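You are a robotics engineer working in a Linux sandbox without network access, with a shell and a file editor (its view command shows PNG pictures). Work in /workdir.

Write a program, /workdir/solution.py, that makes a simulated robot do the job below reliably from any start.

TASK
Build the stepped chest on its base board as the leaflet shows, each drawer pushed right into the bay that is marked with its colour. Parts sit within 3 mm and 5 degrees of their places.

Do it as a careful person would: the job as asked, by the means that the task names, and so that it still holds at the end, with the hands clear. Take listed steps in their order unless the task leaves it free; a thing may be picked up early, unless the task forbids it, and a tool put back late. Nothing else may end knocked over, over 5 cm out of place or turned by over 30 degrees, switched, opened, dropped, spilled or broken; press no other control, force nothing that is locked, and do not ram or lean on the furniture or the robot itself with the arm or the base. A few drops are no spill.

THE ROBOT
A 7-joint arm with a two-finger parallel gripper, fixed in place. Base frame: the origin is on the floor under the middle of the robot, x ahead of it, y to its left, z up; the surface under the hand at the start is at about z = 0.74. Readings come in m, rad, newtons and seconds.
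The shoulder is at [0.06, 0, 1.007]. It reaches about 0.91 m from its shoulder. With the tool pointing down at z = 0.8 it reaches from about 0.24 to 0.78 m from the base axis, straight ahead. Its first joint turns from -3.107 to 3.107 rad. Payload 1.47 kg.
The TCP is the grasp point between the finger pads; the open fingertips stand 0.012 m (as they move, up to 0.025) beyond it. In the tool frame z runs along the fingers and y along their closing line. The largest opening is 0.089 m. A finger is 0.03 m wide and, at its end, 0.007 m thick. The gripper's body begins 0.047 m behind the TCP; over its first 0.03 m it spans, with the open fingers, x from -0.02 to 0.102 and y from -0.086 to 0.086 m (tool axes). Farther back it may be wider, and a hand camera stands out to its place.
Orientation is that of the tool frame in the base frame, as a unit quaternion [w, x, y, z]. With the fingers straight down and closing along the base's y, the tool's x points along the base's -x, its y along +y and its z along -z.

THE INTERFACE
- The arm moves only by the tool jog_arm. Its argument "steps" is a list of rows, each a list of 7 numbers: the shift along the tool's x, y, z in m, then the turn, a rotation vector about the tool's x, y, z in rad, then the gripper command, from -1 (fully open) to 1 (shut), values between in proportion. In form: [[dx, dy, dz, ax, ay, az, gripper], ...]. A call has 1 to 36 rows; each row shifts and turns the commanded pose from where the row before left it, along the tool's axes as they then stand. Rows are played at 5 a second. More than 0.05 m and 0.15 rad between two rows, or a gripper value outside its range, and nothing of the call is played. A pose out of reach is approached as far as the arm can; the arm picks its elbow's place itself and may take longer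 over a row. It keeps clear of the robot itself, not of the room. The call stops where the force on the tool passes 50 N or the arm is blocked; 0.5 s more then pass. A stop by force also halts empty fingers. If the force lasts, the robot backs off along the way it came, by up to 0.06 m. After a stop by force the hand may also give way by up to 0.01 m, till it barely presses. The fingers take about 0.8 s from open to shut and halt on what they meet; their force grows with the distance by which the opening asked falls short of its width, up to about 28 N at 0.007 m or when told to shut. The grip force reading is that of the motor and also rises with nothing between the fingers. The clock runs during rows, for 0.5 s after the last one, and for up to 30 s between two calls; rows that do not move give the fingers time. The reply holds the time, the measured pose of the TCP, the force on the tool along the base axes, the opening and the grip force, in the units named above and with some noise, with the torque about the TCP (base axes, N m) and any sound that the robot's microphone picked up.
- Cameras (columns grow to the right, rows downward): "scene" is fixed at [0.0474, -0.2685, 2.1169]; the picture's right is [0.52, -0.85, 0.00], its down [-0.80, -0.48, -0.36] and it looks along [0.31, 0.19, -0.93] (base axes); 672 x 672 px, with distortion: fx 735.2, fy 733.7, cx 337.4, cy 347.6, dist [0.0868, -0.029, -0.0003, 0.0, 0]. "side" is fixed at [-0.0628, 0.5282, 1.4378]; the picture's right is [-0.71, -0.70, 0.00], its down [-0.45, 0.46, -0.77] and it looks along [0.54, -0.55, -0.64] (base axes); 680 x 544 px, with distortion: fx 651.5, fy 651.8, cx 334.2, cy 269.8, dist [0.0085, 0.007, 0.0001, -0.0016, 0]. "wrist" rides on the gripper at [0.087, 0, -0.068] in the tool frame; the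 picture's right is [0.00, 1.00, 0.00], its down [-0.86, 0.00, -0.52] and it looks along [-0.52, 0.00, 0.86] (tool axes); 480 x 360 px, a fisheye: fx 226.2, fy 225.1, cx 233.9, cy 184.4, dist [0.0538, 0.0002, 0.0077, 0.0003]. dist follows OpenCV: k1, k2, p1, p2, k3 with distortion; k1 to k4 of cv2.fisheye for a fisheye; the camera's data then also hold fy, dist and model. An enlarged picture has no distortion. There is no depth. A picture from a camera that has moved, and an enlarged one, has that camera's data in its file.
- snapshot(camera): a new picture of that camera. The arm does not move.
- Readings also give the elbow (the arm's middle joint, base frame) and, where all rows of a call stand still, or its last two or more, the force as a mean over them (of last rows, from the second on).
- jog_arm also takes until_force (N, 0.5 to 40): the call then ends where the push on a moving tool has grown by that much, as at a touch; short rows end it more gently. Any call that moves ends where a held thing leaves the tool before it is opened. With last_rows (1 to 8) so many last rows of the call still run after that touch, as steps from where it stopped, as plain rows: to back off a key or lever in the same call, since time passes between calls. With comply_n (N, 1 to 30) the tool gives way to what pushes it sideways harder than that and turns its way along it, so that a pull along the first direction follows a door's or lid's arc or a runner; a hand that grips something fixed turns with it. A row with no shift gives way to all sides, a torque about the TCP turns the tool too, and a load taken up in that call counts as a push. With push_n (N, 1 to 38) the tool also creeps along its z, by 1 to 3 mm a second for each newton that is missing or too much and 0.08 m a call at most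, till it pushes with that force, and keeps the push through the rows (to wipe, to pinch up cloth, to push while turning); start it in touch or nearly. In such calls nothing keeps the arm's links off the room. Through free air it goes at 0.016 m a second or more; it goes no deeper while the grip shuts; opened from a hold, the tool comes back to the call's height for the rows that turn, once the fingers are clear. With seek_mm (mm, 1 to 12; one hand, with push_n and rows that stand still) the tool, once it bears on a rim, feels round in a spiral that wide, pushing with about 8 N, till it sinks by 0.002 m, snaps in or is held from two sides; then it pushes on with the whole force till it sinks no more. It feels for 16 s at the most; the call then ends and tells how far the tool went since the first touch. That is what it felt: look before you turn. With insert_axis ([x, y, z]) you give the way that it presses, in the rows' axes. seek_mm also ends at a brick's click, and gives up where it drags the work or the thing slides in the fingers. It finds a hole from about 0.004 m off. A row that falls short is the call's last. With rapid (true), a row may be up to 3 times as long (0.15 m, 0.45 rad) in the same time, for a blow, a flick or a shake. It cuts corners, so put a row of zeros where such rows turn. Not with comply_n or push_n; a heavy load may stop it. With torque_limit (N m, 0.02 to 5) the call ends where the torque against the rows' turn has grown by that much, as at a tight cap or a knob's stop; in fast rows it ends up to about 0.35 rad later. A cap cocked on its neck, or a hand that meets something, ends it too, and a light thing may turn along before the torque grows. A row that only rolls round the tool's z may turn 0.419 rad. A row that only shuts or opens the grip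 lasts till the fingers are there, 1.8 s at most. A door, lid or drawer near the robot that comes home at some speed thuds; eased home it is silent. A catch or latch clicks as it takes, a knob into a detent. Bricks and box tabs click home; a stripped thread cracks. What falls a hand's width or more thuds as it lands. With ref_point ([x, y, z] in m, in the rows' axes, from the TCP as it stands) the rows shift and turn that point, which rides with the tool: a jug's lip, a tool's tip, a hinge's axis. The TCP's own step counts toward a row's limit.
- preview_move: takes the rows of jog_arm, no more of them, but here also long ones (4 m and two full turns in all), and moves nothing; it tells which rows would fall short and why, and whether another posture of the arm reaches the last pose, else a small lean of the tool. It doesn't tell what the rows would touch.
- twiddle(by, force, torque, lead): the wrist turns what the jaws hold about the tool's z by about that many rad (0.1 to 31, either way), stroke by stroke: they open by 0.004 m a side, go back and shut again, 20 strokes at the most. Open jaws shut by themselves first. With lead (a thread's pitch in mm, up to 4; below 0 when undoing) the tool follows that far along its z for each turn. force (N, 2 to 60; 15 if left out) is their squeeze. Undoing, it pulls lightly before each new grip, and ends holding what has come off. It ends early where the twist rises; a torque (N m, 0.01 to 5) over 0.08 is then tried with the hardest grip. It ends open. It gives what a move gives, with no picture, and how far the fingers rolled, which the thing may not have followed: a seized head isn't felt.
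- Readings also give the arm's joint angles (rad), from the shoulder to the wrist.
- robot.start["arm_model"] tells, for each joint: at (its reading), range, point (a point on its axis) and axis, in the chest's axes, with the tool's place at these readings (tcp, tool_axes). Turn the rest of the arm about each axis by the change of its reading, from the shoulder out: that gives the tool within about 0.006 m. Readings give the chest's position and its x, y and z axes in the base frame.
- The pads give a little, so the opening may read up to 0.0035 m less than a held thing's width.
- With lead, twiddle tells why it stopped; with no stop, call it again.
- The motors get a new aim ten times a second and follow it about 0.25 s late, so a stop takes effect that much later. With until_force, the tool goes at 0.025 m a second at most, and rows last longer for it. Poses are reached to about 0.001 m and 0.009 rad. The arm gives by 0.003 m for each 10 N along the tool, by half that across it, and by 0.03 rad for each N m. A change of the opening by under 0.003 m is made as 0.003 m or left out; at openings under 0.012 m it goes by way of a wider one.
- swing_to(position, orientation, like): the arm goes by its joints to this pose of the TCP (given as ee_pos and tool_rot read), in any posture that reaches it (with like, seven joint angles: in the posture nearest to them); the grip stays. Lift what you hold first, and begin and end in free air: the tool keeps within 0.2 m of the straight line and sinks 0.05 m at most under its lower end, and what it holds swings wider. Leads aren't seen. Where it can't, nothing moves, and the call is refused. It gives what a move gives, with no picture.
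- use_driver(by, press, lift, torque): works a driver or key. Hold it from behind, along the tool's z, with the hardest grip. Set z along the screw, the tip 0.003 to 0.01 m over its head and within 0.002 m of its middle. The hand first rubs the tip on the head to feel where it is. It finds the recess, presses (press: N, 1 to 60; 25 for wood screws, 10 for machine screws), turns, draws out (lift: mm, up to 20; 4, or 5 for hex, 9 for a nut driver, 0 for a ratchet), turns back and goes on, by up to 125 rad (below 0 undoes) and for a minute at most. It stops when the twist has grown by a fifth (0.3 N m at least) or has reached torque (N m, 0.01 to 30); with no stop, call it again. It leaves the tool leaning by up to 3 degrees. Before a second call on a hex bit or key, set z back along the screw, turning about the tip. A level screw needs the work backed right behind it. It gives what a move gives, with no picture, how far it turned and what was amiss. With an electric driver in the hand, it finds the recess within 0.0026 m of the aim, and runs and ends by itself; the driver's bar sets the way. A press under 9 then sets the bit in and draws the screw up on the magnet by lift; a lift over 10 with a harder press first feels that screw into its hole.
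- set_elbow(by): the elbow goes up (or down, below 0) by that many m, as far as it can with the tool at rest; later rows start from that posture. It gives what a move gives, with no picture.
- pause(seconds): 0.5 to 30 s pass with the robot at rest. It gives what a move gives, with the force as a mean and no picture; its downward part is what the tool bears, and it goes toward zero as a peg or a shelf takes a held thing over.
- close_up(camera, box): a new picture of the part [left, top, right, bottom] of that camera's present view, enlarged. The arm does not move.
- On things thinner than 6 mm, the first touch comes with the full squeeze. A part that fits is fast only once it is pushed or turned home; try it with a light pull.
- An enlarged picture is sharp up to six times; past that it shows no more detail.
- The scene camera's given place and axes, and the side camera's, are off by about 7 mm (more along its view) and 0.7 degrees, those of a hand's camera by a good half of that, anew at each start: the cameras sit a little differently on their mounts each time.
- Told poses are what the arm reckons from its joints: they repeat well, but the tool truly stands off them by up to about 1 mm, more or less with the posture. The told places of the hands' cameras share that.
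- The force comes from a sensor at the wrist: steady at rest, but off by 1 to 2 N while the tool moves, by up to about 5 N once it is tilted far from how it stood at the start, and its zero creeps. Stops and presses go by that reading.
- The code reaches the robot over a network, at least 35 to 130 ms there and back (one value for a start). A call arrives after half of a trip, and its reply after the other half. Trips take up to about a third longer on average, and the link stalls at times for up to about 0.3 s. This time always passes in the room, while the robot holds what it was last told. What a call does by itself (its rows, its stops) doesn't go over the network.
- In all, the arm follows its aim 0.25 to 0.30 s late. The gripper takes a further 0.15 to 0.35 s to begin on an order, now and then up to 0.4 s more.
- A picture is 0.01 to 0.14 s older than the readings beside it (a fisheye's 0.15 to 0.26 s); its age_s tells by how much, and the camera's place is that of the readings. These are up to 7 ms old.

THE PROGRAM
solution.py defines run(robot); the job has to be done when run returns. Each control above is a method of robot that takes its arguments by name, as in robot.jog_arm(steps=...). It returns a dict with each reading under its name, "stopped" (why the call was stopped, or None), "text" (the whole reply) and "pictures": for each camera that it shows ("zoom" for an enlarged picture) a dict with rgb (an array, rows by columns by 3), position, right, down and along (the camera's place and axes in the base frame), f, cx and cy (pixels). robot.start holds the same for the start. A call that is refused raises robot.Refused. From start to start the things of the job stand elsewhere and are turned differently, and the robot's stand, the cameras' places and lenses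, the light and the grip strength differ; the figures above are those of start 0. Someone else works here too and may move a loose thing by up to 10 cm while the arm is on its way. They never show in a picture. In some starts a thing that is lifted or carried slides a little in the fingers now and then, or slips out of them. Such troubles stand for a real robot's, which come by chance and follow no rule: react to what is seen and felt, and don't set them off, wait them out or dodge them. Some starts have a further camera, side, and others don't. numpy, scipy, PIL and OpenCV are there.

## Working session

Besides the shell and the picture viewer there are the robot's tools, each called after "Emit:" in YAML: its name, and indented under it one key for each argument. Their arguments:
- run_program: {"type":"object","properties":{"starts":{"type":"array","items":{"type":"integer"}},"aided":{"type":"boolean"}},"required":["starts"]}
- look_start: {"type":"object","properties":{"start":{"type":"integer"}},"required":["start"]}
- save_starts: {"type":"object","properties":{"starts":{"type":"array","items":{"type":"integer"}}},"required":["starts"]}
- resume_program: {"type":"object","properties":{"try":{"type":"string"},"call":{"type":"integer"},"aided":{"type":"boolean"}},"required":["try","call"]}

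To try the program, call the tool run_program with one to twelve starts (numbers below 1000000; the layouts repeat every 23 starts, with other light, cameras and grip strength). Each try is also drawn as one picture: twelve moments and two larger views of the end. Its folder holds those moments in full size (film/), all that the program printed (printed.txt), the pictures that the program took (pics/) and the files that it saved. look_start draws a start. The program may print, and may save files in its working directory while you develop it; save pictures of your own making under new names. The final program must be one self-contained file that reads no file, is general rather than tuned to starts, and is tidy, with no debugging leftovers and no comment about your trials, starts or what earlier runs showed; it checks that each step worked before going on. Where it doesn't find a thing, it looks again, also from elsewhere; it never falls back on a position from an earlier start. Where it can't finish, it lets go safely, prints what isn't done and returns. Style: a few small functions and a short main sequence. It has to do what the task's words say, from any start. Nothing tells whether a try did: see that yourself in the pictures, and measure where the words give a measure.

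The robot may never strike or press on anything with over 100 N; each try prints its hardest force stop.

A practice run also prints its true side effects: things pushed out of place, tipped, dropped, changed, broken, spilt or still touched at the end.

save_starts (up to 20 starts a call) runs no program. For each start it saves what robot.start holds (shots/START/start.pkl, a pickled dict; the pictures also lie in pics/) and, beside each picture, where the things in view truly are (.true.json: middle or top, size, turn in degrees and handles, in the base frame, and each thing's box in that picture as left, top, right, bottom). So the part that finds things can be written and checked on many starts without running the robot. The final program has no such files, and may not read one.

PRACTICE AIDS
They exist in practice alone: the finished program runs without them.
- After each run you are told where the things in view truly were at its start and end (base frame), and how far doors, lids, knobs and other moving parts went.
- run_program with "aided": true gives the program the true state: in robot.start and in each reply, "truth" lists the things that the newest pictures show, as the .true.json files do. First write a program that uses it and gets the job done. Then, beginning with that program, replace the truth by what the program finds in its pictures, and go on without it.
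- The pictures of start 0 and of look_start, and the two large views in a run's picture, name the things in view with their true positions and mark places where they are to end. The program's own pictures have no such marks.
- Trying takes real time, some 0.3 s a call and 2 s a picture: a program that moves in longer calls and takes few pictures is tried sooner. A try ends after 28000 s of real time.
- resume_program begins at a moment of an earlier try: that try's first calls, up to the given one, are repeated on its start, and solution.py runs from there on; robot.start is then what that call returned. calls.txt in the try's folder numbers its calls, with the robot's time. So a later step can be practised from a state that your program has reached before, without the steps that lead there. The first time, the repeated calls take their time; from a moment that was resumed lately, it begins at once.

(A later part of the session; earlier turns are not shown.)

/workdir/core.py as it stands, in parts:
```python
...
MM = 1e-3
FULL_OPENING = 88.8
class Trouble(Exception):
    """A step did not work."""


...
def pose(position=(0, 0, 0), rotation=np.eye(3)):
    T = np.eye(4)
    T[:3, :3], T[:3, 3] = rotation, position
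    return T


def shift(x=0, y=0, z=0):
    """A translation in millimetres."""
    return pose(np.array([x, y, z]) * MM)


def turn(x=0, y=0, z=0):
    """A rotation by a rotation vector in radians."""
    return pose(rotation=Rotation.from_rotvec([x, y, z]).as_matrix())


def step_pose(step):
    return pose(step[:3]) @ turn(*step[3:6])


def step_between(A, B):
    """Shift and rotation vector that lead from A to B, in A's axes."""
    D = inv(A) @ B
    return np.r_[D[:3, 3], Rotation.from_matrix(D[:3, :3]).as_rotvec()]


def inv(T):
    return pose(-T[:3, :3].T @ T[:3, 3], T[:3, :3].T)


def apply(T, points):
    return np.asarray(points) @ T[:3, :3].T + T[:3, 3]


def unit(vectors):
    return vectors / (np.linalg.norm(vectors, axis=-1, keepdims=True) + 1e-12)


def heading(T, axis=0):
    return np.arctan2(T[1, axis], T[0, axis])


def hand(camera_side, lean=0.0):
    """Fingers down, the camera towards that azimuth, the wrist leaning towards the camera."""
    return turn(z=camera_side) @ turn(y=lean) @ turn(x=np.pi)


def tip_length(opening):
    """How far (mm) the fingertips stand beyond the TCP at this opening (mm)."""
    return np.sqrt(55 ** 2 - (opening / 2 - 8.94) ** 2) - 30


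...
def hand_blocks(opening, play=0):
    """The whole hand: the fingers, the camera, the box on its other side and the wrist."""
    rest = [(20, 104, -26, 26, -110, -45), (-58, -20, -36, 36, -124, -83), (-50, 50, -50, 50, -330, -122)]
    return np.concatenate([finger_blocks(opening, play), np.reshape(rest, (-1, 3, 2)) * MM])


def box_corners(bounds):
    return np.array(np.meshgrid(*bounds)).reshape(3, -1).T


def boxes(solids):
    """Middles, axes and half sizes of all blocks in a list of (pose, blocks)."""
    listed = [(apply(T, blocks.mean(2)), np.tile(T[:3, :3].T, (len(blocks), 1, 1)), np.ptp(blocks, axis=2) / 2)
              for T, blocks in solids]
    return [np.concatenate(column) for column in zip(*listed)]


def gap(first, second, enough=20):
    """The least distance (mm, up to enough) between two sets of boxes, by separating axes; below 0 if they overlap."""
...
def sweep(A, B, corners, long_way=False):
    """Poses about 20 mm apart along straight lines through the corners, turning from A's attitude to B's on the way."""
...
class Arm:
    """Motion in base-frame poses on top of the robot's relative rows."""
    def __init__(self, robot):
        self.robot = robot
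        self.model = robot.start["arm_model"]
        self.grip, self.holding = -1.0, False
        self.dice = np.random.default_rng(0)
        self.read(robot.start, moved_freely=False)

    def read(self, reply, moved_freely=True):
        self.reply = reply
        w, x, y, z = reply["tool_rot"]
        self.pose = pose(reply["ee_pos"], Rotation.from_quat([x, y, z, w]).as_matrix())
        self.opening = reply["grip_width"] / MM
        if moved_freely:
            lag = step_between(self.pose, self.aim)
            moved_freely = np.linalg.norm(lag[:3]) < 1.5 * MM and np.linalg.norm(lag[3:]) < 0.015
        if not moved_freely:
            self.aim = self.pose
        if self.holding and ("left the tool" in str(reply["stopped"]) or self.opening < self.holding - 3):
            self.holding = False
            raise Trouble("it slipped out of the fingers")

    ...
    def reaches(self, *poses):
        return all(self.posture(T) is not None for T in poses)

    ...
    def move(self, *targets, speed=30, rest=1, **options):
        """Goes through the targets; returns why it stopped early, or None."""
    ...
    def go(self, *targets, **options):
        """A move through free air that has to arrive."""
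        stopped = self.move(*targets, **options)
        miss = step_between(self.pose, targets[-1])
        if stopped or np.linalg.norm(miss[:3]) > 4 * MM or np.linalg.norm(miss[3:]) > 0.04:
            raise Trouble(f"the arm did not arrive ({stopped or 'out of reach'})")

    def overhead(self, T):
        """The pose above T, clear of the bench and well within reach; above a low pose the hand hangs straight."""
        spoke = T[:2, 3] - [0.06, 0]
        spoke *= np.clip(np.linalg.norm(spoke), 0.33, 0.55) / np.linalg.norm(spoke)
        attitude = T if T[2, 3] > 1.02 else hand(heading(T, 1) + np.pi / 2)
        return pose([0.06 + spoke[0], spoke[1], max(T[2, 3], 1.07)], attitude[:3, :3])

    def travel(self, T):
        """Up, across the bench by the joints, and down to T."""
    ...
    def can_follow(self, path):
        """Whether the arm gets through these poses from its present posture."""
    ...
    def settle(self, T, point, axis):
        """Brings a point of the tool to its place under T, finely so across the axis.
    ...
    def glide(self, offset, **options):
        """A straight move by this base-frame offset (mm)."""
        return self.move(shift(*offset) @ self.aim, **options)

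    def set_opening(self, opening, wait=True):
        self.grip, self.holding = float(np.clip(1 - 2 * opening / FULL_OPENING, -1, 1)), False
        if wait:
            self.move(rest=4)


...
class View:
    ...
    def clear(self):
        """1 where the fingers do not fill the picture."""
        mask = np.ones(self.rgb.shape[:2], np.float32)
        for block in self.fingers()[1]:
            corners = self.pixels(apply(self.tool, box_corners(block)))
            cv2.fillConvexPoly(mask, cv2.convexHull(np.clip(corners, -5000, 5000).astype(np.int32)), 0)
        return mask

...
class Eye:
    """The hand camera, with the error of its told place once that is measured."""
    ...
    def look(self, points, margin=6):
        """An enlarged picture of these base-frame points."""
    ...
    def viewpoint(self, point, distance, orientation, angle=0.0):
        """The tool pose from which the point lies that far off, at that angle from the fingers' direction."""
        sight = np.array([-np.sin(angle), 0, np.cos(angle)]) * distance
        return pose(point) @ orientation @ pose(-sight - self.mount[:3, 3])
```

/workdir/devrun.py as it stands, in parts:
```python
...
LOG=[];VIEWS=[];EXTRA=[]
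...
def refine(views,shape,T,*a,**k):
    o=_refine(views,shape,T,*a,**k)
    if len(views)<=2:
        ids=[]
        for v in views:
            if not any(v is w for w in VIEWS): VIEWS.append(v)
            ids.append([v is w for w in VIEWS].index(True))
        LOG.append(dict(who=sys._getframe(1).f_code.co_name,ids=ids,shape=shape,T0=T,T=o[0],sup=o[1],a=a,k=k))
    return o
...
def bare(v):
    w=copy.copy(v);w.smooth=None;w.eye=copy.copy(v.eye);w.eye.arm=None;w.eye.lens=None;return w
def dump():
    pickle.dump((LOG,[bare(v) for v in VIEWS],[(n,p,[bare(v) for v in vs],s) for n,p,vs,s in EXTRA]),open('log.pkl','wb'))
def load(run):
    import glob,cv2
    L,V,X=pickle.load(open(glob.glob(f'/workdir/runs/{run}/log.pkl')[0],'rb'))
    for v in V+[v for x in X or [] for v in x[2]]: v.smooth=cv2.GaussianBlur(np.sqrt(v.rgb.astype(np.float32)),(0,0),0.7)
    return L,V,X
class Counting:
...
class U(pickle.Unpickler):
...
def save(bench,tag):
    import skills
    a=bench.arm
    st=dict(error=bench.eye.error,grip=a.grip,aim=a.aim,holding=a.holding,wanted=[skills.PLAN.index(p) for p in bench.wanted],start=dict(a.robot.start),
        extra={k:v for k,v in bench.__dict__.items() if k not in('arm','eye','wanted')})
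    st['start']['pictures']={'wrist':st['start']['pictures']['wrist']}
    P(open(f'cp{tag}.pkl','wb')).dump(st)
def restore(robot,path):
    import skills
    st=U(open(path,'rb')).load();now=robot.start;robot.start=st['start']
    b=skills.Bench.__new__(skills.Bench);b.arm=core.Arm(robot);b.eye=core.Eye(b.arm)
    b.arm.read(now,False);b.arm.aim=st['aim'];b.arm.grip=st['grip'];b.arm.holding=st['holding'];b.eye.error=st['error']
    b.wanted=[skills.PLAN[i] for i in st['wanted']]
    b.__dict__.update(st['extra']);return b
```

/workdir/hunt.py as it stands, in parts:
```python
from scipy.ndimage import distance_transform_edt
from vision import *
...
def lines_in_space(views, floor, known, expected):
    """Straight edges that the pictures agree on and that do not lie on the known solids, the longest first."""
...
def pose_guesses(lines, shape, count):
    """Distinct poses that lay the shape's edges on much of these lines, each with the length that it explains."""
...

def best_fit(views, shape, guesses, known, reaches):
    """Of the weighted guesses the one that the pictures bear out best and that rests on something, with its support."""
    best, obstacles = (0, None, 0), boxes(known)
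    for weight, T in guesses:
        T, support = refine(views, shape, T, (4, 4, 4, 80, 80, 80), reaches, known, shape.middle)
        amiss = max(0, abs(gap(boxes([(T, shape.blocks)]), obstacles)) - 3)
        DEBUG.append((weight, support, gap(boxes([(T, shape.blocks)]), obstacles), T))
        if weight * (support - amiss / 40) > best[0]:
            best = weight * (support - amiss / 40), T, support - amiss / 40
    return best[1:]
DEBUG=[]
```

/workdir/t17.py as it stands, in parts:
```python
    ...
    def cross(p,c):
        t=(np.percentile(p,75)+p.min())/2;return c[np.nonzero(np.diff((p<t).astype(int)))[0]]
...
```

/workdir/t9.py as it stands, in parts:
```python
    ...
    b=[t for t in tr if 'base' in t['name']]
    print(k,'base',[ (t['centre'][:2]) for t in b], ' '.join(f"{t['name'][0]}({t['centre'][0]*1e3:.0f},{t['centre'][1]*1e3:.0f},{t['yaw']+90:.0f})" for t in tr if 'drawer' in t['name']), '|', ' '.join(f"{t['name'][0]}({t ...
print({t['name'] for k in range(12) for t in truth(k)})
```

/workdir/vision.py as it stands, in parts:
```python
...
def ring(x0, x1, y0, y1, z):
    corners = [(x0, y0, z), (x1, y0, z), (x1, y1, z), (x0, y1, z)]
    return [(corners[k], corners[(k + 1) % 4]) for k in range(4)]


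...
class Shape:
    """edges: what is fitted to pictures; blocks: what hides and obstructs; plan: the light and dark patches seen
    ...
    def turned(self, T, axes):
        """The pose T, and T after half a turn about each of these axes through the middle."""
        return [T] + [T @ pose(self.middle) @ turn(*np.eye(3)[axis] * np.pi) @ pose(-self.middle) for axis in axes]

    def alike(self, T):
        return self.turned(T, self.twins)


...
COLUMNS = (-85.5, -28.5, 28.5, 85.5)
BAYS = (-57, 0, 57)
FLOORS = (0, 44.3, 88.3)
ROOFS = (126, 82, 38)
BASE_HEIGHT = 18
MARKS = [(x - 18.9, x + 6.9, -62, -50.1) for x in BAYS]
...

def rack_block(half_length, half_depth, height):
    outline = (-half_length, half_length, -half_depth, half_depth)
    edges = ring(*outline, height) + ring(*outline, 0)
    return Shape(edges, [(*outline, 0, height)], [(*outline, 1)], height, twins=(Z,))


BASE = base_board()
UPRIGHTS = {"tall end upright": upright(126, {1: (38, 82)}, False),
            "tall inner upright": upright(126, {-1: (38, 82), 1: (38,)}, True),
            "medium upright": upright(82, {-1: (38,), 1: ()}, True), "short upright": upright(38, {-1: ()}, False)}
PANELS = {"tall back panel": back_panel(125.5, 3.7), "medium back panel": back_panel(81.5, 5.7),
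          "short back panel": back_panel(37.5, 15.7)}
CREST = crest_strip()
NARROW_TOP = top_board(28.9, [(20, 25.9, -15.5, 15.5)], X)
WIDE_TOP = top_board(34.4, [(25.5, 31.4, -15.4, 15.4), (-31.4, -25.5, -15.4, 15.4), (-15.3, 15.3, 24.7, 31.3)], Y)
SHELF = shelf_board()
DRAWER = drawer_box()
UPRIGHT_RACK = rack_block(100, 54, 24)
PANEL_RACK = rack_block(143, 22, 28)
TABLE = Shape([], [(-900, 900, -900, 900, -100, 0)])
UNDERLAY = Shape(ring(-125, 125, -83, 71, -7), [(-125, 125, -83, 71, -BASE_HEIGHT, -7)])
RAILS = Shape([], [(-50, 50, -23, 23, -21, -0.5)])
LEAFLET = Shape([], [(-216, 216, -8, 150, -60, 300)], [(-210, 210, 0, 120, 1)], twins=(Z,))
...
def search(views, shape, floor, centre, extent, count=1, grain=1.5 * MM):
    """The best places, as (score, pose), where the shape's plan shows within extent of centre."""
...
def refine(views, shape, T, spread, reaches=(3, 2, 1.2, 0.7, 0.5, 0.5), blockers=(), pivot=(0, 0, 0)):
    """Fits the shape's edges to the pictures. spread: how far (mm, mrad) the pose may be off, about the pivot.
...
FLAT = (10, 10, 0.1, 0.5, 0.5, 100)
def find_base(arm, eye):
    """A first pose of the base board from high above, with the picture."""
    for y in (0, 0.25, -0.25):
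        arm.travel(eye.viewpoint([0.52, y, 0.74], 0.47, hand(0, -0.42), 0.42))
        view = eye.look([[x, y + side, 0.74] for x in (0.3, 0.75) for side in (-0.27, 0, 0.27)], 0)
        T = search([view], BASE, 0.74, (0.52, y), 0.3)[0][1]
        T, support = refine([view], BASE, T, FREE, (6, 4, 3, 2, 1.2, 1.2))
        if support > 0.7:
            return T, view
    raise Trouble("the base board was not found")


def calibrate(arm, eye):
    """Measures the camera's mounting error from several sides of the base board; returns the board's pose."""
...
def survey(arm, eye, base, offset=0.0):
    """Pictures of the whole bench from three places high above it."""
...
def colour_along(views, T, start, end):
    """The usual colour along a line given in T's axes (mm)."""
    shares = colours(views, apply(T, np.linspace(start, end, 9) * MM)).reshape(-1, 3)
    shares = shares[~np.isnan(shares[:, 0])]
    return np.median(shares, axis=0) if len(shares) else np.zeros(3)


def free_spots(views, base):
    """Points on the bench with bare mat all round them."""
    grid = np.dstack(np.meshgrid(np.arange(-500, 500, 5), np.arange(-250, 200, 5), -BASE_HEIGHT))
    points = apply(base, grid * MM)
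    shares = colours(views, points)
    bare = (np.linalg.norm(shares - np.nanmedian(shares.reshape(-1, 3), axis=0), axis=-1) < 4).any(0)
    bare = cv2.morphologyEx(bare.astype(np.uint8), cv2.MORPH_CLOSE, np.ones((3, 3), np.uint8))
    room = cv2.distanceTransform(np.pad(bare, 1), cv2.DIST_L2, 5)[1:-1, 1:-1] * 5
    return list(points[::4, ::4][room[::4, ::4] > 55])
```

```bash
cd /workdir; python3 - <<'E'
s=open('vision.py').read()
a=s.index('def rack_block');b=s.index('BASE = ')
s=s[:a]+'''def rack(half_length, half_depth, height, walls):
    outline = (-half_length, half_length, -half_depth, half_depth)
    edges = ring(*outline, height) + ring(*outline, 0)
    return Shape(edges, [(*wall, 0, height) for wall in walls], [(*outline, 1)], height, twins=(Z,))


'''+s[b:]
s=s.replace("rack_block(100, 54, 24)","rack(100, 54, 24, [(max(x - 19.5, -100), min(x + 19.5, 100), -54, 54) for x in range(-100, 101, 50)])")
s=s.replace("rack_block(143, 22, 28)","rack(143, 22, 28, [(-143, 143, -22, -3.5), (-143, 143, 3.5, 22)])")
s=s.replace('''    return list(points[::4, ::4][room[::4, ::4] > 55])''','''    return list(points[::8, ::8][room[::8, ::8] > 45])''')
open('vision.py','w').write(s)
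s=open('hunt.py').read()
a=s.index('def best_fit')
s=s[:a]+'''def best_fit(views, shape, guesses, known, reaches):
    """Of the weighted guesses the one that the pictures bear out best, fitted, and its support.
    It counts against a pose that it floats or sinks into something."""
    best, obstacles = (0, None, 0), boxes(known)
    for weight, T in guesses:
        T, support = refine(views, shape, T, (4, 4, 4, 80, 80, 80), reaches, known, shape.middle)
        amiss = max(gap(boxes([(T, shape.blocks)]), obstacles), -gap(boxes([(T, shape.blocks[:1])]), obstacles))
        support -= max(0, amiss - 4) / 40
        DEBUG.append((weight, support, amiss, T))
        if weight * support > best[0]:
            best = weight * support, T, support
    return best[1:]
DEBUG=[]


def look_around(arm, eye, point, extent):
    """Pictures of the space within extent (mm) of a point, from above and from four sides."""
    views = []
    for aside, ahead in ((0, 0.1), (0.45, 0.1), (0, -0.3), (-0.45, 0.1), (0, 0.5)):
        attitude = turn(z=np.arctan2(point[1], point[0])) @ turn(aside, ahead) @ hand(0, -0.3)
        T = eye.viewpoint(point, 0.38, attitude, 0.3)
        with suppress(Trouble):
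            arm.travel(pose([*arm.overhead(T)[:2, 3], 1.07], T[:3, :3]))
            views.append(eye.look(point + box_corners(np.outer(extent, (-1, 1))) * MM, 0))
    return views
'''
s=s.replace("from scipy.ndimage","from contextlib import suppress\nfrom scipy.ndimage")
open('hunt.py','w').write(s)
s=open('core.py').read()
s=s.replace('''        self.grip, self.holding = -1.0, False''','''        self.grip, self.holding = -1.0, 0''').replace("self.holding = False","self.holding = 0").replace("-1, 1)), False","-1, 1)), 0")
open('core.py','w').write(s)
E
cat > bench.py <<'E'
from collections import namedtuple
from scipy.optimize import linear_sum_assignment
from hunt import *


# ---------------------------------------------------------------- the bench

Part = namedtuple("Part", "name shape place fit")
Thing = namedtuple("Thing", "name shape pose")
DRAWER_NAMES = ("left bay drawer", "middle bay drawer", "right bay drawer")
BOARDS = {"wide top board": WIDE_TOP, "narrow top board": NARROW_TOP, "shelf board": SHELF}
RACKS = ((UPRIGHT_RACK, (-75, -25, 25, 75), UPRIGHTS),
         (PANEL_RACK, (-105, -35, 35, 105), {**PANELS, "crest strip": CREST}))


class Bench:
    """What is known of the bench: the fixtures, the chest so far, the loose parts and the part in the hand."""

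    def __init__(self, arm, plan):
        self.arm, self.eye = arm, Eye(arm)
        self.wanted, self.fixtures, self.built, self.stock = list(plan), [], [], []
        self.homes, self.spots, self.marks = [], [], []
        self.chest = self.floor = self.last_seen = self.load = None

    def solids(self, but=None):
        return [(thing.pose, thing.shape.blocks) for thing in self.fixtures + self.built + self.stock if thing is not but]

    def lacks(self, name):
        return [part.name for part in self.wanted].count(name) > [thing.name for thing in self.stock].count(name)

    def lacking(self):
        return {part.name: part.shape for part in self.wanted if self.lacks(part.name)}

    def forget(self, thing):
        self.stock = [other for other in self.stock if other is not thing]

    def vacant(self, shape, T):
        """Whether the middle of the shape lies outside the base board and the loose parts that are known."""
        for _, other, P in [Thing("base board", BASE, self.chest)] + self.stock:
            offset = apply(inv(P) @ T, shape.middle) - other.middle
            if (abs(offset) < np.ptp(other.corners, axis=0) / 2 + 10 * MM)[:2].all():
                return False
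        return True

    def candidates(self, views, shape, count):
        found = search(views, shape, self.floor, self.chest[:2, 3], np.array([0.37, 0.62]), count, 2 * MM)
        return ((score, T) for score, T in found if self.vacant(shape, T))

    def drawer_name(self, views, T):
        """The name of the bay whose mark has the colour of this drawer's front, or None."""
        faces = np.array([[(-18, 3, 37), (18, 3, 37)], [(-18, 3, 0), (18, 3, 0)], [(-18, 0, 30), (18, 0, 30)],
                          [(-23.2, 3, 5), (-23.2, 3, 32)], [(23.2, 3, 5), (23.2, 3, 32)]])
        uppermost = faces[(faces.mean(1) @ T[2, :3]).argmax()]
        differences = np.linalg.norm(self.marks - colour_along(views, T, *uppermost), axis=1)
        return DRAWER_NAMES[differences.argmin()] if differences.min() < 4 else None

    def stock_drawers(self, views):
        fits = [refine(views, DRAWER, T @ flip, FLAT, (4, 3, 2, 1.2, 1.2)) for _, T in self.candidates(views, DRAWER, 20)
                for flip in (np.eye(4), shift(y=83.5) @ turn(z=np.pi))]
        for T, support in sorted(fits, key=lambda fit: -fit[1]):
            name = self.drawer_name(views, T)
            if support > 0.45 and self.lacks(name) and self.vacant(DRAWER, T):
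                self.stock.append(Thing(name, DRAWER, T))
                self.spots.append(apply(T, [0, 32 * MM, 0]))

    def stock_boards(self, views, name, shape):
        for score, T in self.candidates(views, shape, 12):
            T, support = refine(views, shape, T, FLAT, (4, 3, 2, 1.2, 1.2))
            if score > 0.6 and support > 0.6 and self.lacks(name):
                self.stock.append(Thing(name, shape, T))
                self.fixtures.append(Thing("rails", RAILS, T))

    def stock_rack(self, views, rack, slots, shapes):
        """Finds a rack, looks at it from two sides and tells which part stands in which slot."""
        space = box_corners([(slots[0] - 30, slots[-1] + 30), (-45, 45), (10, 140)]) * MM
        for _, T in self.candidates(views, rack, 3):
            T, close = refine(views, rack, T, FLAT, (4, 3, 2, 1.2, 1.2))[0], []
            for side in (-0.5, 0.5):
                self.arm.travel(self.eye.viewpoint(apply(T, [0, 0, 0.06]), 0.3, hand(heading(T) + np.pi / 2 + side, -0.7), 0.2))
                close.append(self.eye.look(apply(T, space), 0))
            T, _ = refine(close, rack, T, FLAT, (6, 4, 3, 2, 1.2, 1))
            fits = [[refine(close, shape, T @ shift(x, 0, shape.rest), (1.5, 1.5, 0.5, 10, 10, 10), (3, 2, 1.2, 1, 1),
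                            [(T, rack.blocks)]) for x in slots] for shape in shapes.values()]
            _, choice = linear_sum_assignment([[-support for _, support in row] for row in fits])
            found = [row[slot] for row, slot in zip(fits, choice)]
            print("  rack", *[f"{support:.2f}" for _, support in found], end="")  # DEBUG
            if np.mean([support for _, support in found]) > 0.55:
                self.fixtures.append(Thing("rack", rack, T))
                self.stock += [Thing(name, shape, P) for (name, shape), (P, _) in zip(shapes.items(), found)]
                return

    def chart(self, views):
        """Notes the fixtures, the colours of the bays' marks and the bare places on the mat."""
        leaflet = search(views, LEAFLET, self.floor, apply(self.chest, [0.17, 0.25, 0]), np.array([0.16, 0.4]), grain=4 * MM)[0][1]
        self.fixtures = [Thing("table", TABLE, self.chest @ shift(z=-BASE_HEIGHT)), Thing("base board", BASE, self.chest),
                         Thing("underlay", UNDERLAY, self.chest), Thing("leaflet", LEAFLET, leaflet @ turn(x=-0.45))]
        self.marks = np.array([colour_along(views, self.chest, (x0 + 3, -56, 0), (x1 - 3, -56, 0)) for x0, x1, _, _ in MARKS])
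        self.spots = free_spots(views, self.chest)

    def take_stock(self):
        """Measures the base board and surveys the bench; again from other places while parts are lacking."""
        self.chest = calibrate(self.arm, self.eye)
        self.floor, self.last_seen = self.chest[2, 3] - BASE_HEIGHT * MM, self.chest[:3, 3]
        for offset in (0, 0.07, -0.07):
            views = survey(self.arm, self.eye, self.chest, offset)
            if not self.fixtures:
                self.chart(views)
            self.stock_drawers(views)
            for name, shape in BOARDS.items():
                self.stock_boards(views, name, shape)
            for rack, slots, shapes in RACKS:
                if all(map(self.lacks, shapes)):
                    self.stock_rack(views, rack, slots, shapes)
            print("  lacks", list(self.lacking()), "spots", len(self.spots))  # DEBUG
            if not self.lacking():
                break
        self.homes = [thing for thing in self.stock if thing.shape is not DRAWER]

    def examine(self, name, shape, T):
        """Looks from all sides at what seems to be such a part at T, and adds it to the stock if it is one."""
        views = look_around(self.arm, self.eye, apply(T, shape.middle), np.ptp(apply(T, shape.corners), axis=0) / MM / 2 + 10)
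        guesses = [(1, P) for P in shape.turned(T, (X, Y, Z))]
        DEBUG.clear()  # DEBUG
        T, support = best_fit(views, shape, guesses, self.solids(), (3, 2, 1.2, 0.8, 0.8))
        print("exam", *[f"{entry[1]:.2f}" for entry in DEBUG], *[] if T is None else [apply(inv(self.chest) @ T, shape.middle).round(3) * 1e3, T[2, :3].round(2).tolist()], end=" ")  # DEBUG
        if support > 0.6:
            name = shape is DRAWER and self.drawer_name(views, T) or name
            self.stock.insert(0, Thing(name, shape, T))

    def hunt(self, point):
        """Looks round a point: forgets the loose parts that have gone from there and looks for all that are lacking."""
        views = look_around(self.arm, self.eye, np.array([*point[:2], self.floor + 0.02]), (140, 140, 25))
        if len(views) < 3:
            return
        for thing in self.stock:
            if np.linalg.norm((apply(thing.pose, thing.shape.middle) - point)[:2]) < 0.16:
                if refine(views, thing.shape, thing.pose, (1, 1, 1, 10, 10, 10), (2, 1.5, 1.2), self.solids(thing))[1] < 0.5:
                    print("gone", thing.name, end=" ")  # DEBUG
                    self.forget(thing)
        expected = np.concatenate([apply(T, shape.edges) for _, shape, T in self.fixtures + self.built + self.stock])
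        lines = lines_in_space(views, self.floor, self.solids(), expected)
        import devrun; devrun.EXTRA.append((self.lacking(), point, views, self.fixtures + self.built + self.stock))  # DEBUG
        for name, shape in self.lacking().items():
            guesses = [(length ** 0.3, T) for length, T in pose_guesses(lines, shape, 20)]
            T, support = best_fit(views, shape, guesses, self.solids(), (4, 2.5, 1.5, 1.2))
            print(f"hunt{len(devrun.EXTRA) - 1} {support:.2f}", end=" ")  # DEBUG
            if support > 0.65:
                self.examine(name, shape, T)

    def find(self, name):
        """The loose parts of that name; if none is known, it is looked for where it was last, then all over the bench."""
        grid = [apply(self.chest, [x, y, 0]) for x in (-0.4, -0.2, 0, 0.2, 0.4) for y in (-0.13, 0.05, 0.23)]
        for point in [self.last_seen] + sorted(grid, key=lambda point: np.linalg.norm(point - self.last_seen)):
            if name not in [thing.name for thing in self.stock]:
                self.hunt(point)
        found = [thing for thing in self.stock if thing.name == name]
        if not found:
            raise Lost("it was not found")
        return found
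E
cat > handling.py <<'E'
from itertools import islice
from bench import *


# ---------------------------------------------------------------- gripping

Grasp = namedtuple("Grasp", "pose width")
PLAY = 12


def pinch(at, depth, width, camera_side, lean=0.0):
    """A grasp from above whose fingers cross the point at (mm) and end depth beyond it."""
    return Grasp(shift(*at) @ hand(camera_side, lean) @ shift(z=depth - tip_length(width)), width)


def corner_pinch(at, width, camera_side, lean):
    """A grasp that has the fingertips' corners away from the camera at that point (mm)."""
    return Grasp(shift(*at) @ hand(camera_side, lean) @ shift(15, 0, -tip_length(width)), width)


def rising(T):
    """The steepest way up in the plane of the pads, with the tool at T."""
    return unit([0, 0, 1] - T[2, 1] * T[:3, 1])


def can_grasp(bench, T, grasp, but=None):
    """Whether the hand has room and reach to come down to this grasp on a part at T."""
    P, blocks, obstacles = T @ grasp.pose, hand_blocks(grasp.width, PLAY), boxes(bench.solids(but))
    if P[2, 2] > -0.35 or abs(P[2, 1]) > 0.8 or gap(boxes([(P, blocks)]), obstacles) < 0:
        return False
    above = shift(*rising(P) * 50) @ P
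    high = bench.arm.overhead(above)
    path = [shift(*rising(P) * 25) @ P, *sweep(above, high, [above[:3, 3], high[:3, 3]])]
    return gap(boxes([(Q, blocks) for Q in path]), obstacles) > 0 and bench.arm.reaches(P, above)


def deepest(tip, blocks, obstacles):
    """How far (mm) the hand can go on along its fingers from the pose tip."""
    depth = 0
    for step in (1.5, 11, 5.5, 2.8, 1.4, 0.7, 0.35):
        if gap(boxes([(tip @ shift(z=depth + step), blocks)]), obstacles) > 0.3:
            depth += step
        elif not depth:
            break
    return depth


def grasps_on(shape, T, solids):
    """Grasps across the shape's handles that the hand has room for with the part at T, the firmest first."""
    obstacles, weight, found = boxes(solids + [(T, shape.blocks)]), np.ptp(shape.blocks[0], axis=1).prod() / MM ** 3, []
    for block, axis in shape.handles:
        bounds, size = shape.blocks[block], np.ptp(shape.blocks[block], axis=1) / MM
        width, blocks = size[axis], hand_blocks(size[axis], PLAY)
        if width > FULL_OPENING - 6 or abs(T[2, axis]) > 0.75:
            continue
        face = box_corners([np.linspace(*bounds[k], 50) if k != axis else bounds[k].mean() for k in range(3)])
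        down = unit(T[2, axis] * np.eye(3)[axis] - T[2, :3])
        for closing, lean in product((np.eye(3)[axis], -np.eye(3)[axis]), np.arange(-1.2, 1.21, 0.2)):
            frame = pose(bounds.mean(1), np.c_[np.cross(closing, down), closing, down]) @ turn(y=lean)
            points, middle = apply(inv(frame), face)[:, ::2] / MM, apply(inv(frame), shape.middle)[::2] / MM
            for across in np.linspace(points[:, 0].min() - 10, points[:, 0].max() + 10, 15):
                under = points[abs(points[:, 0] - across) < 14.5]
                tip = frame @ shift(across, 0, under[:, 1].min() - tip_length(width))
                most = deepest(T @ tip, blocks, obstacles)
                for depth in {most, min(most, 10)}:
                    patch = under[under[:, 1] < under[:, 1].min() + depth]
                    if len(patch) / len(face) * size.prod() / width > 8:
                        spread = np.linalg.norm(patch - patch.mean(0), axis=1).mean()
                        firmness = spread / (1 + weight * np.linalg.norm(patch.mean(0) - middle) / 4e6)
                        found.append((min(firmness, 5) * (1 - 0.15 * abs(lean)), Grasp(tip @ shift(z=depth), width)))
    return [grasp for _, grasp in sorted(found, key=lambda entry: -entry[0])]


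def grip(bench, thing, grasp, lift):
    """Looks closely, grips the thing and lifts it; returns its pose in the tool frame."""
    arm, T = bench.arm, thing.pose
    up, upright = rising(T @ grasp.pose), abs(T[2, :3]) > 0.7
    arm.set_opening(grasp.width + PLAY, wait=False)
    arm.travel(shift(*up * 50) @ T @ grasp.pose)
    view = bench.eye.look(apply(T, thing.shape.corners), 10)
    spread = np.r_[np.where(upright, 0.5, 3), np.where(upright, 20, 1)]
    T, support = refine([view], thing.shape, T, spread, blockers=bench.solids(thing))
    print(f"{thing.name[:9]} {support:.2f}", end=" ")  # DEBUG
    bench.forget(thing)
    if support < 0.45:
        raise Trouble("it is not where it was")
    arm.go(shift(*up * 30) @ T @ grasp.pose, rest=0)
    arm.move(T @ grasp.pose, speed=10, until_force=8)
    if np.linalg.norm((arm.pose - T @ grasp.pose)[:3, 3]) > 3 * MM:
        raise Trouble("the fingers met something")
    arm.set_opening(0)
    if abs(arm.opening - grasp.width) > 0.8: print(f"w{arm.opening - grasp.width:.1f}", end=" ")  # DEBUG
    if abs(arm.opening - grasp.width) > 2.5:
        raise Trouble("the fingers did not close on it")
    arm.holding = arm.opening
    bench.load = thing._replace(pose=step_pose(step_between(arm.pose, T @ grasp.pose) * (1, 0, 1, 0, 1, 0)) @ inv(grasp.pose))
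    arm.go(shift(*up * lift) @ arm.aim, speed=10, rest=0, until_force=15)


def let_go(arm, away):
    arm.set_opening(arm.opening + 8)
    arm.go(shift(*away) @ arm.aim, speed=10, rest=2)


# ---------------------------------------------------------------- carrying and putting in

def routes(bench, T):
    """Tool paths that take the held part clear of everything to the tool pose T, low and short ones first."""
    arm, (_, shape, held) = bench.arm, bench.load
    obstacles, blocks, middle = boxes(bench.solids()), hand_blocks(arm.opening), pose(apply(held, shape.middle))
    A, B = arm.aim @ middle, T @ middle
    start, end, options, blocked = A[:3, 3], B[:3, 3], [], set()
    vias = [(start + end) / 2] + [apply(bench.chest, np.array([x, y, 0]) * MM)
                                  for x in range(-300, 301, 50) for y in range(-130, 171, 50)]
    for via, rise, hop, long_way in product(vias, np.arange(0, 0.22, 0.02), (0, 0.03, 0.07), (False, True)):
        low = start[2] + rise
        high = max(low, end[2]) + hop
        risk = sum(np.linalg.norm((via - point)[:2]) * (1 + 8 * (height - bench.floor)) for point, height in ((start, low), (end, high)))
        corners = [(*start[:2], low), (*via[:2], low), (*via[:2], high), (*end[:2], high)]
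        options.append((risk + 4 * (high - start[2]) + 0.4 * long_way, corners, long_way))
    for _, corners, long_way in sorted(options, key=lambda option: option[0]):
        path = []
        for P in sweep(A, B, corners, long_way):
            path.append(P @ inv(middle))
            cell = tuple(np.rint(P[:3] * [4, 4, 4, 70]).flat)
            if cell in blocked or gap(boxes([(path[-1], blocks), (path[-1] @ held, shape.blocks)]), obstacles) < 11:
                blocked.add(cell)
                break
        else:
            yield long_way, path + [T]


def carry(bench, T):
    tries = {False: 0, True: 0}
    import time; t = time.process_time()  # DEBUG
    for long_way, path in routes(bench, T):
        tries[long_way] += 1
        if tries[long_way] <= 4 and bench.arm.can_follow(path):
            print(f"c{len(path)}h{(path[0] - bench.arm.aim)[2, 3] * 1e3:.0f}" + "long" * long_way + f"t{time.process_time() - t:.0f}" * (time.process_time() - t > 2), end=" ")  # DEBUG
            return bench.arm.go(*path, rest=2)
        if min(tries.values()) >= 4:
            break
    print("carry high", end=" ")  # DEBUG
    bench.arm.travel(T)


def measure_held(bench):
    """Looks how the part lies in the hand, since it may have slid between the pads; returns its pose in the tool frame."""
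    _, shape, held = bench.load
    view, closing = bench.eye.look(apply(bench.arm.pose @ held, shape.corners), 10), abs(held[1, :3]) > 0.7
    pivot = np.clip(apply(inv(held), [0, 0, 15 * MM]), shape.corners.min(0), shape.corners.max(0))
    pads = pose(apply(held, pivot))

    def fitted(slide, play, reaches):
        spread = np.r_[np.where(closing, 0.5, play), np.where(closing, 7 * play, 6)]
        return refine([view], shape, view.tool @ slide @ held, spread, reaches, bench.solids(), pivot)
    T, support = fitted(np.eye(4), 0.6, (1.5, 1, 0.7, 0.5, 0.5))
    print(f"held {support:.2f}", end=" ")  # DEBUG
    for most in (0.15, 0.6):
        slid = max((fitted(pads @ shift(z=sag) @ turn(y=tilt) @ inv(pads), 5, (4, 3, 2, 1.2, 0.7, 0.5, 0.5))
                    for sag in (0, 5) for tilt in np.arange(-most, most + 0.01, 0.075)), key=lambda fit: fit[1])
        if slid[1] > support + 0.08:
            T, support = slid
            print(f"SLID {support:.2f}", step_between(view.tool @ held, T) * 1e3, end=" ")  # DEBUG
        if support > 0.6:
            break
    bench.load = bench.load._replace(pose=inv(view.tool) @ T)
    return bench.load.pose


def measure_guides(bench, guides, point):
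    """How far the things that guide the held part stand off their places, at that base-frame point."""
    view = bench.eye.look(point + box_corners([(-42, 42)] * 2 + [(-12, 12)]) * MM, 0)
    blockers, offsets, weights = [(view.tool @ bench.load.pose, bench.load.shape.blocks)] + bench.solids(), [np.zeros(3)], [0.1]
    for guide in guides:
        T, support = refine([view], guide.shape, guide.pose, (0.7, 0.7, 0.5, 3, 3, 6), (2, 1.2, 0.7, 0.5, 0.5), blockers)
        offsets.append(apply(T @ inv(guide.pose), point) - point)
        weights.append(support)
    return pose(np.average(offsets, axis=0, weights=weights))


def insert(bench, place, guides, axis, lead, entry, stop, aside=(0, 0, 0)):
    """Moves the held part in against the axis until it is stop (mm) short of its place.
    Its point lead meets the guides entry (mm) short of the place; it is first measured that far aside from there."""
    arm, axis = bench.arm, np.array(axis)
    way, lead, tail = place[:3, :3] @ axis, np.array(lead) * MM, (lead + axis * (entry - stop)) * MM
    mouth, stand = apply(place @ shift(*axis * entry), lead), place @ shift(*axis * (entry + 14) + aside)
    carry(bench, stand @ inv(bench.load.pose))
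    for _ in range(5):
        held = measure_held(bench)
        goal = measure_guides(bench, guides, mouth) @ place
        room = gap(boxes([(goal @ shift(*axis * stop) @ inv(held), hand_blocks(arm.opening))]), boxes(bench.solids()))
        if room < 1: print(f"room {room:.1f}", end=" ")  # DEBUG
        if room < -4:
            raise Trouble("it lies wrongly in the hand")
        arm.go(goal @ shift(*axis * (entry + 10)) @ inv(held), rest=0)
        arm.settle(goal @ shift(*axis * (entry + 2)) @ inv(held), apply(held, lead), way)

        def to_go(point, short):
            return (apply(goal, point) - apply(arm.pose @ held, point)) / MM + way * short
        if not arm.glide(way * (to_go(lead, max(entry - 5, stop)) @ way), speed=1.5, rest=2, until_force=5):
            for _ in range(3):
                if not arm.glide(to_go(tail, stop), speed=4, rest=2, until_force=10):
                    break
        left = -to_go(lead, stop) @ way
        if left > 2 or arm.reply["stopped"]: print(f"left {left:.1f}", *[np.round(arm.reply["force"])] * bool(arm.reply["stopped"]), end=" ")  # DEBUG
        if left < 3:
            return
        arm.glide(way * (to_go(lead, entry + 8) @ way), speed=5)
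        arm.go(stand @ inv(held), speed=15, rest=2)
    raise Trouble("it did not go in")


# ---------------------------------------------------------------- putting a part right

def is_free(bench, thing, T, margin):
    return gap(boxes([(T, thing.shape.blocks)]), boxes(bench.solids(thing)[1:])) > margin


def on_the_mat(bench, thing, attitudes):
    """Poses with these attitudes on free places of the mat, the nearest places first."""
    near = sorted(bench.spots, key=lambda spot: np.linalg.norm(spot - bench.arm.pose[:3, 3]))
    for spot, R in product(near, attitudes):
        lowest = apply(R, thing.shape.corners)[:, 2].min()
        T = pose(spot - [*apply(R, thing.shape.middle)[:2], lowest], R[:3, :3])
        if is_free(bench, thing, T, 15):
            yield T


def stands(bench, thing):
    """Free places where such a part can wait the right way up: a slot of its rack, its rails, or for a drawer the mat."""
    shape = thing.shape
    if shape is DRAWER:
        return on_the_mat(bench, thing, [turn(z=heading(bench.chest))])
    homes = [home.pose for home in bench.homes if home.shape is shape or {home.name, thing.name} <= set(UPRIGHTS)]
    return (T for home in homes if is_free(bench, thing, home, -1)
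            for T in shape.turned(home, (X, Y, Z) if shape.twins and shape is not CREST else (Z,)))


def layovers(bench, thing, ends):
    """Poses on the mat from which one more grasp brings the thing to one of the ends."""
    shape = thing.shape
    for axis in (X, Y) if shape is DRAWER else [np.ptp(shape.blocks[0], axis=1).argmin()]:
        for down in [np.eye(3)[axis]] + [-np.eye(3)[axis]] * (shape is not DRAWER or axis == X):
            R = pose(rotation=Rotation.align_vectors([0, 0, -1], down)[0].as_matrix())
            lying = pose([0, 0, bench.floor - apply(R, shape.corners)[:, 2].min()]) @ R
            onward = list(islice((grasp for grasp in grasps_on(shape, lying, bench.solids()[:1])
                                  if any(can_grasp(bench, T, grasp, thing) for T in ends)), 4))
            places = on_the_mat(bench, thing, [turn(z=yaw) @ R for yaw in np.arange(0, 6.2, np.pi / 6)] if onward else [])
            yield list(islice((T for T in places if any(can_grasp(bench, T, grasp, thing) for grasp in onward)), 12))


def set_down(bench, T):
    """Puts the held part down at T, in a rack's slot, on the rails or on the mat, and looks how it lies."""
    name, shape, _ = bench.load
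    up, corners, sunk, guides = T[2, :3], apply(T, shape.corners), 0, []
    lowest = shape.middle / MM - up * np.ptp(corners[:, 2]) / MM / 2
    for _, rack, P in bench.fixtures:
        if rack in (UPRIGHT_RACK, PANEL_RACK) and (abs(apply(inv(P), corners.mean(0))[:2]) < rack.size[:2] * MM).all():
            sunk, (x, y) = rack.plan_z - (corners[:, 2].min() - bench.floor) / MM, shape.blocks[0, :2, 1] / MM + 0.5
            guides = [Thing("slot", Shape(ring(-x, x, -y, y, lowest[2] + sunk * up[2]), [(0,) * 6]), T)]
    insert(bench, T, guides, up, lowest, sunk, -1.5)
    let_go(bench.arm, rising(bench.arm.pose) * 50)
    bench.last_seen = corners.mean(0)
    bench.examine(name, shape, T)


def drag(bench, thing):
    raise Lost("no drag yet")


def plan_restage(bench, thing, grasps):
    """A grasp and a place that bring the thing to where one of the grasps can take it, or one step nearer to that."""
    ends = list(islice((T for T in stands(bench, thing)
                        if any(can_grasp(bench, P, grasp, thing) for grasp in grasps for P in thing.shape.alike(T))), 8))
    handles = grasps_on(thing.shape, thing.pose, bench.solids(thing))
    for places in chain([ends], layovers(bench, thing, ends)):
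        for handle in handles:
            fitting = (T for T in places if can_grasp(bench, T, handle, thing))
            for T in islice(fitting, 1):
                if can_grasp(bench, thing.pose, handle, thing):
                    return handle, T
    return None, None


def take(bench, part, place, grasps, lift):
    """Grips such a part with the first of the grasps that the hand has room for, after putting it right if need be."""
    for _ in range(5):
        things = bench.find(part.name)
        for thing, grasp in product(things, grasps):
            for T in sorted(part.shape.alike(thing.pose), key=lambda T: -np.trace(inv(T) @ place)):
                if T[2, 2] > 0.9 and can_grasp(bench, T, grasp, thing):
                    bench.forget(thing)
                    return grip(bench, thing._replace(pose=T), grasp, lift)
        handle, T = plan_restage(bench, things[0], grasps)
        if handle:
            print(f"\n  restage w{handle.width:.0f} lean {np.arccos(-(things[0].pose @ handle.pose)[2, 2]):.2f} {np.arccos(-(T @ handle.pose)[2, 2]):.2f} to", apply(inv(bench.chest) @ T, part.shape.middle).round(3) * 1e3, T[2, :3].round(), f"@{bench.arm.robot.n}", end=" ")  # DEBUG
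            grip(bench, things[0], handle, 30)
            set_down(bench, T)
        else:
            drag(bench, things[0])
    raise Trouble("the hand cannot get at it")


def unload(bench):
    """Puts the held part back where such parts wait."""
    grasp = Grasp(inv(bench.load.pose), bench.arm.opening)
    flat = [turn(z=yaw) @ pose(rotation=(bench.arm.pose @ bench.load.pose)[:3, :3]) for yaw in (0, 1.5, -1.5)]
    for T in chain(stands(bench, bench.load), on_the_mat(bench, bench.load, flat)):
        if can_grasp(bench, T, grasp):
            return set_down(bench, T)
    raise Lost("there is no place to put it down")
E
sed -i 's/^from itertools import islice/from itertools import chain, islice, product/' handling.py
cat > skills.py <<'E'
from handling import *


# ---------------------------------------------------------------- the kinds of parts

LEANS = (0, 0.18, 0.35, 0.5)
FRONT, RIGHT = -np.pi / 2, 0
UP, OUT = (0, 0, 1), (0, -1, 0)


def bay_sides(bench, place):
    """The two uprights of the bay at that place."""
    return [thing for thing in bench.built[:4] if abs((inv(place) @ thing.pose)[0, 3]) < 40 * MM]


def fit_upright(bench, part, place):
    take(bench, part, place, [pinch((0, 0, part.shape.size[2] - 7.5), 18, 9, FRONT, lean) for lean in LEANS], 35)
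    insert(bench, place, [Thing("base board", BASE, bench.chest)], UP, (0, 0, -12), 12, -1.5)
    let_go(bench.arm, (0, 0, 45))


def fit_panel(bench, part, place):
    take(bench, part, place, [pinch((2, 0, part.shape.size[2]), 16, 4, RIGHT, lean) for lean in LEANS], 40)
    entry = ROOFS[max(0, BAYS.index(part.place[0]) - 1)]
    insert(bench, place, bay_sides(bench, place), UP, (0, 0, 0), entry, -1.5, (0, 45, 0))
    let_go(bench.arm, (0, 0, 45))


def fit_crest(bench, part, place):
    take(bench, part, place, [pinch((0, 0, 22.5), 12, 6, RIGHT, lean) for lean in LEANS], 30)
    guides = [thing for thing in bench.built if thing.shape is WIDE_TOP]
    insert(bench, place, guides, UP, (0, 0, -7.5), 7.5, -1.5, (0, 30, 0))
    let_go(bench.arm, (0, 0, 45))


def fit_wide_top(bench, part, place):
    take(bench, part, place, [pinch((0, 25, 8), 7.5, 68.7, FRONT)], 25)
    insert(bench, place, bay_sides(bench, place), UP, (0, 0, 0), 7.5, -1.5)
    let_go(bench.arm, (0, 0, 45))


def fit_narrow_top(bench, part, place):
    """The taller upright leaves no room for a finger, so the board is set down behind its place and pushed home."""
    arm = bench.arm
    take(bench, part, place, [pinch((0, 50, 8), 11, 57.8, FRONT)], 25)
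    insert(bench, place @ shift(0.5, 12.5), bay_sides(bench, place), UP, (0, 0, 0), 12, 7.5, (14, 0, 0))
    let_go(arm, (0, 0, 20))
    pusher = place @ pinch((2, 46.9 + 15, 8), 10, 24, FRONT).pose
    arm.go(pusher @ shift(-22, 0, -22), rest=0)
    arm.set_opening(24)
    arm.go(pusher @ shift(-22), speed=10)
    arm.move(pusher, speed=2, until_force=5, rest=2)
    arm.go(pusher @ shift(-5), pusher @ shift(-5, 0, -45), rest=2)


def push_home(bench, place, face, distance):
    """Pushes a part's point face (mm) to its place with the edges of the fingertips."""
    arm, out = bench.arm, bench.chest[:3, :3] @ OUT
    pusher = place @ corner_pinch(face, 20, FRONT, 0.25).pose
    start = shift(*out * (distance + 22)) @ pusher
    if arm.pose[2, 3] > 1.02:
        arm.set_opening(20, wait=False)
        arm.travel(start)
    arm.go(start, speed=15, rest=0)
    arm.set_opening(20)
    stopped = arm.move(pusher, speed=3, until_force=6, rest=2)
    print(f"push {(arm.pose - pusher)[:3, 3] @ out * 1e3:.1f}", *[np.round(arm.reply["force"])] * bool(stopped), end=" ")  # DEBUG
    arm.go(shift(*out * 30) @ pusher, speed=10, rest=0)
    arm.set_opening(70)


def sticking_out(bench, part, place):
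    """How far (mm) such a part sticks out of its bay, if one lies there; it then leaves the stock."""
    for thing in bench.find(part.name):
        for T in part.shape.alike(thing.pose):
            x, y, z, *turns = step_between(place, T) / MM
            if -62 < y < 3 and np.hypot(x, z) < 4 and np.linalg.norm(turns) < 100:
                bench.forget(thing)
                return -y
    return None


def fit_shelf(bench, part, place):
    distance = sticking_out(bench, part, place)
    if distance is None:
        distance = 20
        take(bench, part, place, [corner_pinch((0, -25.5, -2), 52.8, FRONT, 0.25)], 25)
        insert(bench, place @ shift(z=0.3), bay_sides(bench, place), OUT, (0, 39.5, 3), 80, distance)
        let_go(bench.arm, bench.chest[:3, :3] @ OUT * 25)
    push_home(bench, place, (0, -39.5, 1), distance)


def fit_drawer(bench, part, place):
    """The fingertips push beside the knob, at a height where the hand clears the boards above."""
    distance, lowest = sticking_out(bench, part, place), part.place[2] == 0
    if distance is None:
        distance = 40 if lowest else 25
        take(bench, part, place, [corner_pinch((0, 19, 15), 46.4, FRONT, 0.25)], 30)
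        insert(bench, place @ shift(z=2), bay_sides(bench, place), OUT, (0, 77.5, 0), 80, distance)
        let_go(bench.arm, bench.chest[:3, :3] @ OUT * 40)
    push_home(bench, place, (0, 0, 28 if lowest and part.place[0] < BAYS[2] else 12), distance)


# ---------------------------------------------------------------- the job

def offset_from(place, shape, T):
    """How far (mm) the corners of the shape at T are from their places."""
    return min(np.linalg.norm(apply(P, shape.corners) - apply(place, shape.corners), axis=1).max() for P in shape.alike(T)) / MM


def check(bench, part, place):
    view = bench.eye.look(apply(place, part.shape.corners), 10)
    T, support = refine([view], part.shape, place, (2, 2, 2, 20, 20, 20), blockers=bench.solids())
    print(f"ok {support:.2f} {offset_from(place, part.shape, T):.1f}", step_between(place, T)[:3] * 1e3, end="")  # DEBUG
    if support < 0.4:
        raise Trouble("it is not seen in its place")


def already_there(bench, part, place):
    """Whether a part that got away has dropped right into its place; it then leaves the stock."""
    for thing in bench.find(part.name):
        if offset_from(place, part.shape, thing.pose) < 2:
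            bench.forget(thing)
            return True
    return False


def back_off(bench):
    """Takes empty fingers away from where something went wrong."""
    arm = bench.arm
    bench.last_seen = arm.pose[:3, 3]
    if not arm.holding:
        arm.set_opening(arm.opening + 8)
        arm.move(arm.aim @ shift(z=-30), speed=10)
        arm.set_opening(FULL_OPENING, wait=False)


def fit(bench, part):
    """Fits one part, and tries again from wherever it has got to if that goes wrong."""
    place = bench.chest @ shift(*part.place)
    for _ in range(10):
        try:
            if bench.arm.holding:
                unload(bench)
            if not already_there(bench, part, place):
                part.fit(bench, part, place)
                check(bench, part, place)
            bench.wanted.remove(part)
            bench.built.append(Thing(part.name, part.shape, place))
            return
        except Trouble as trouble:
            print(f"\n!! {part.name}: {trouble} @{bench.arm.robot.n} w{bench.arm.opening:.1f}", (apply(inv(bench.chest), bench.arm.pose[:3, 3]) * 1e3).round(), end=" ")  # DEBUG
            back_off(bench)
    raise Lost("it could not be fitted")


PLAN = [Part(name, shape, (x, 0, 0), fit_upright) for (name, shape), x in zip(UPRIGHTS.items(), COLUMNS)]
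PLAN += [Part(name, shape, (x, 37.3, 0), fit_panel) for (name, shape), x in zip(PANELS.items(), BAYS)]
PLAN += [Part("narrow top board", NARROW_TOP, (BAYS[bay] + 5.55, 0, ROOFS[bay]), fit_narrow_top) for bay in (2, 1)]
PLAN += [Part("wide top board", WIDE_TOP, (BAYS[0], 0, ROOFS[0]), fit_wide_top)]
PLAN += [Part("shelf board", SHELF, (BAYS[bay], -4.5, ROOFS[level]), fit_shelf) for bay, level in ((0, 2), (0, 1), (1, 2))]
PLAN += [Part(name, DRAWER, (BAYS[bay], -42.7, z), fit_drawer) for bay, name in enumerate(DRAWER_NAMES) for z in FLOORS[:3 - bay]]
PLAN += [Part("crest strip", CREST, (BAYS[0], 28, ROOFS[0] + 8), fit_crest)]
E
python3 - <<'E'
s=open('/workdir/core.py').read()
s=s.replace('''    """A step did not work."""
''','''    """A step did not work; it may be tried again."""


class Lost(Exception):
    """The job cannot go on."""
''')
open('/workdir/core.py','w').write(s)
s=open('/workdir/devrun.py').read()
s=s.replace("b.arm=core.Arm(robot);b.eye=core.Eye(b.arm)","b.arm=core.Arm(robot);b.eye=core.Eye(b.arm)")
s=s.replace("    pickle.dump((LOG,[bare(v) for v in VIEWS],[(n,p,[bare(v) for v in vs],s) for n,p,vs,s in EXTRA]),open('log.pkl','wb'))","    P(open('log.pkl','wb')).dump((LOG,[bare(v) for v in VIEWS],[(n,p,[bare(v) for v in vs],s) for n,p,vs,s in EXTRA]))")
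s=s.replace("pickle.load(open(glob.glob(f'/workdir/runs/{run}/log.pkl')[0],'rb'))","U(open(glob.glob(f'/workdir/runs/{run}/log.pkl')[0],'rb')).load()")
s=s.replace("    if len(views)<=2:","    if len(views)<=2 or sys._getframe(2).f_code.co_name=='examine':")
open('/workdir/devrun.py','w').write(s)
E
cat > dev_main.py <<'E'
import sys,time
sys.path.insert(0,'/workdir')
import devrun
from skills import *
RESUME=None
UNTIL=20
def run(robot):
    robot=devrun.Counting(robot)
    try:
        if RESUME: bench=devrun.restore(robot,'/workdir/runs/'+RESUME+'.pkl')
        else: bench=Bench(Arm(robot),PLAN);bench.take_stock();devrun.save(bench,0);print(f'cp0@{robot.n}')
        for k,part in list(enumerate(PLAN))[len(bench.built):UNTIL]:
            fit(bench,part)
            devrun.save(bench,k+1)
            print(f' cp{k+1}@{robot.n} v{len(devrun.VIEWS)}')
    except (Trouble,Lost) as e: print('TROUBLE',e);devrun.save(bench,'x');print('cpx@',robot.n)
    finally:
        devrun.dump();print('cpu',round(time.process_time()))
E
cp dev_main.py solution.py; python3 -c "import skills"
```

```text
(no output)
```

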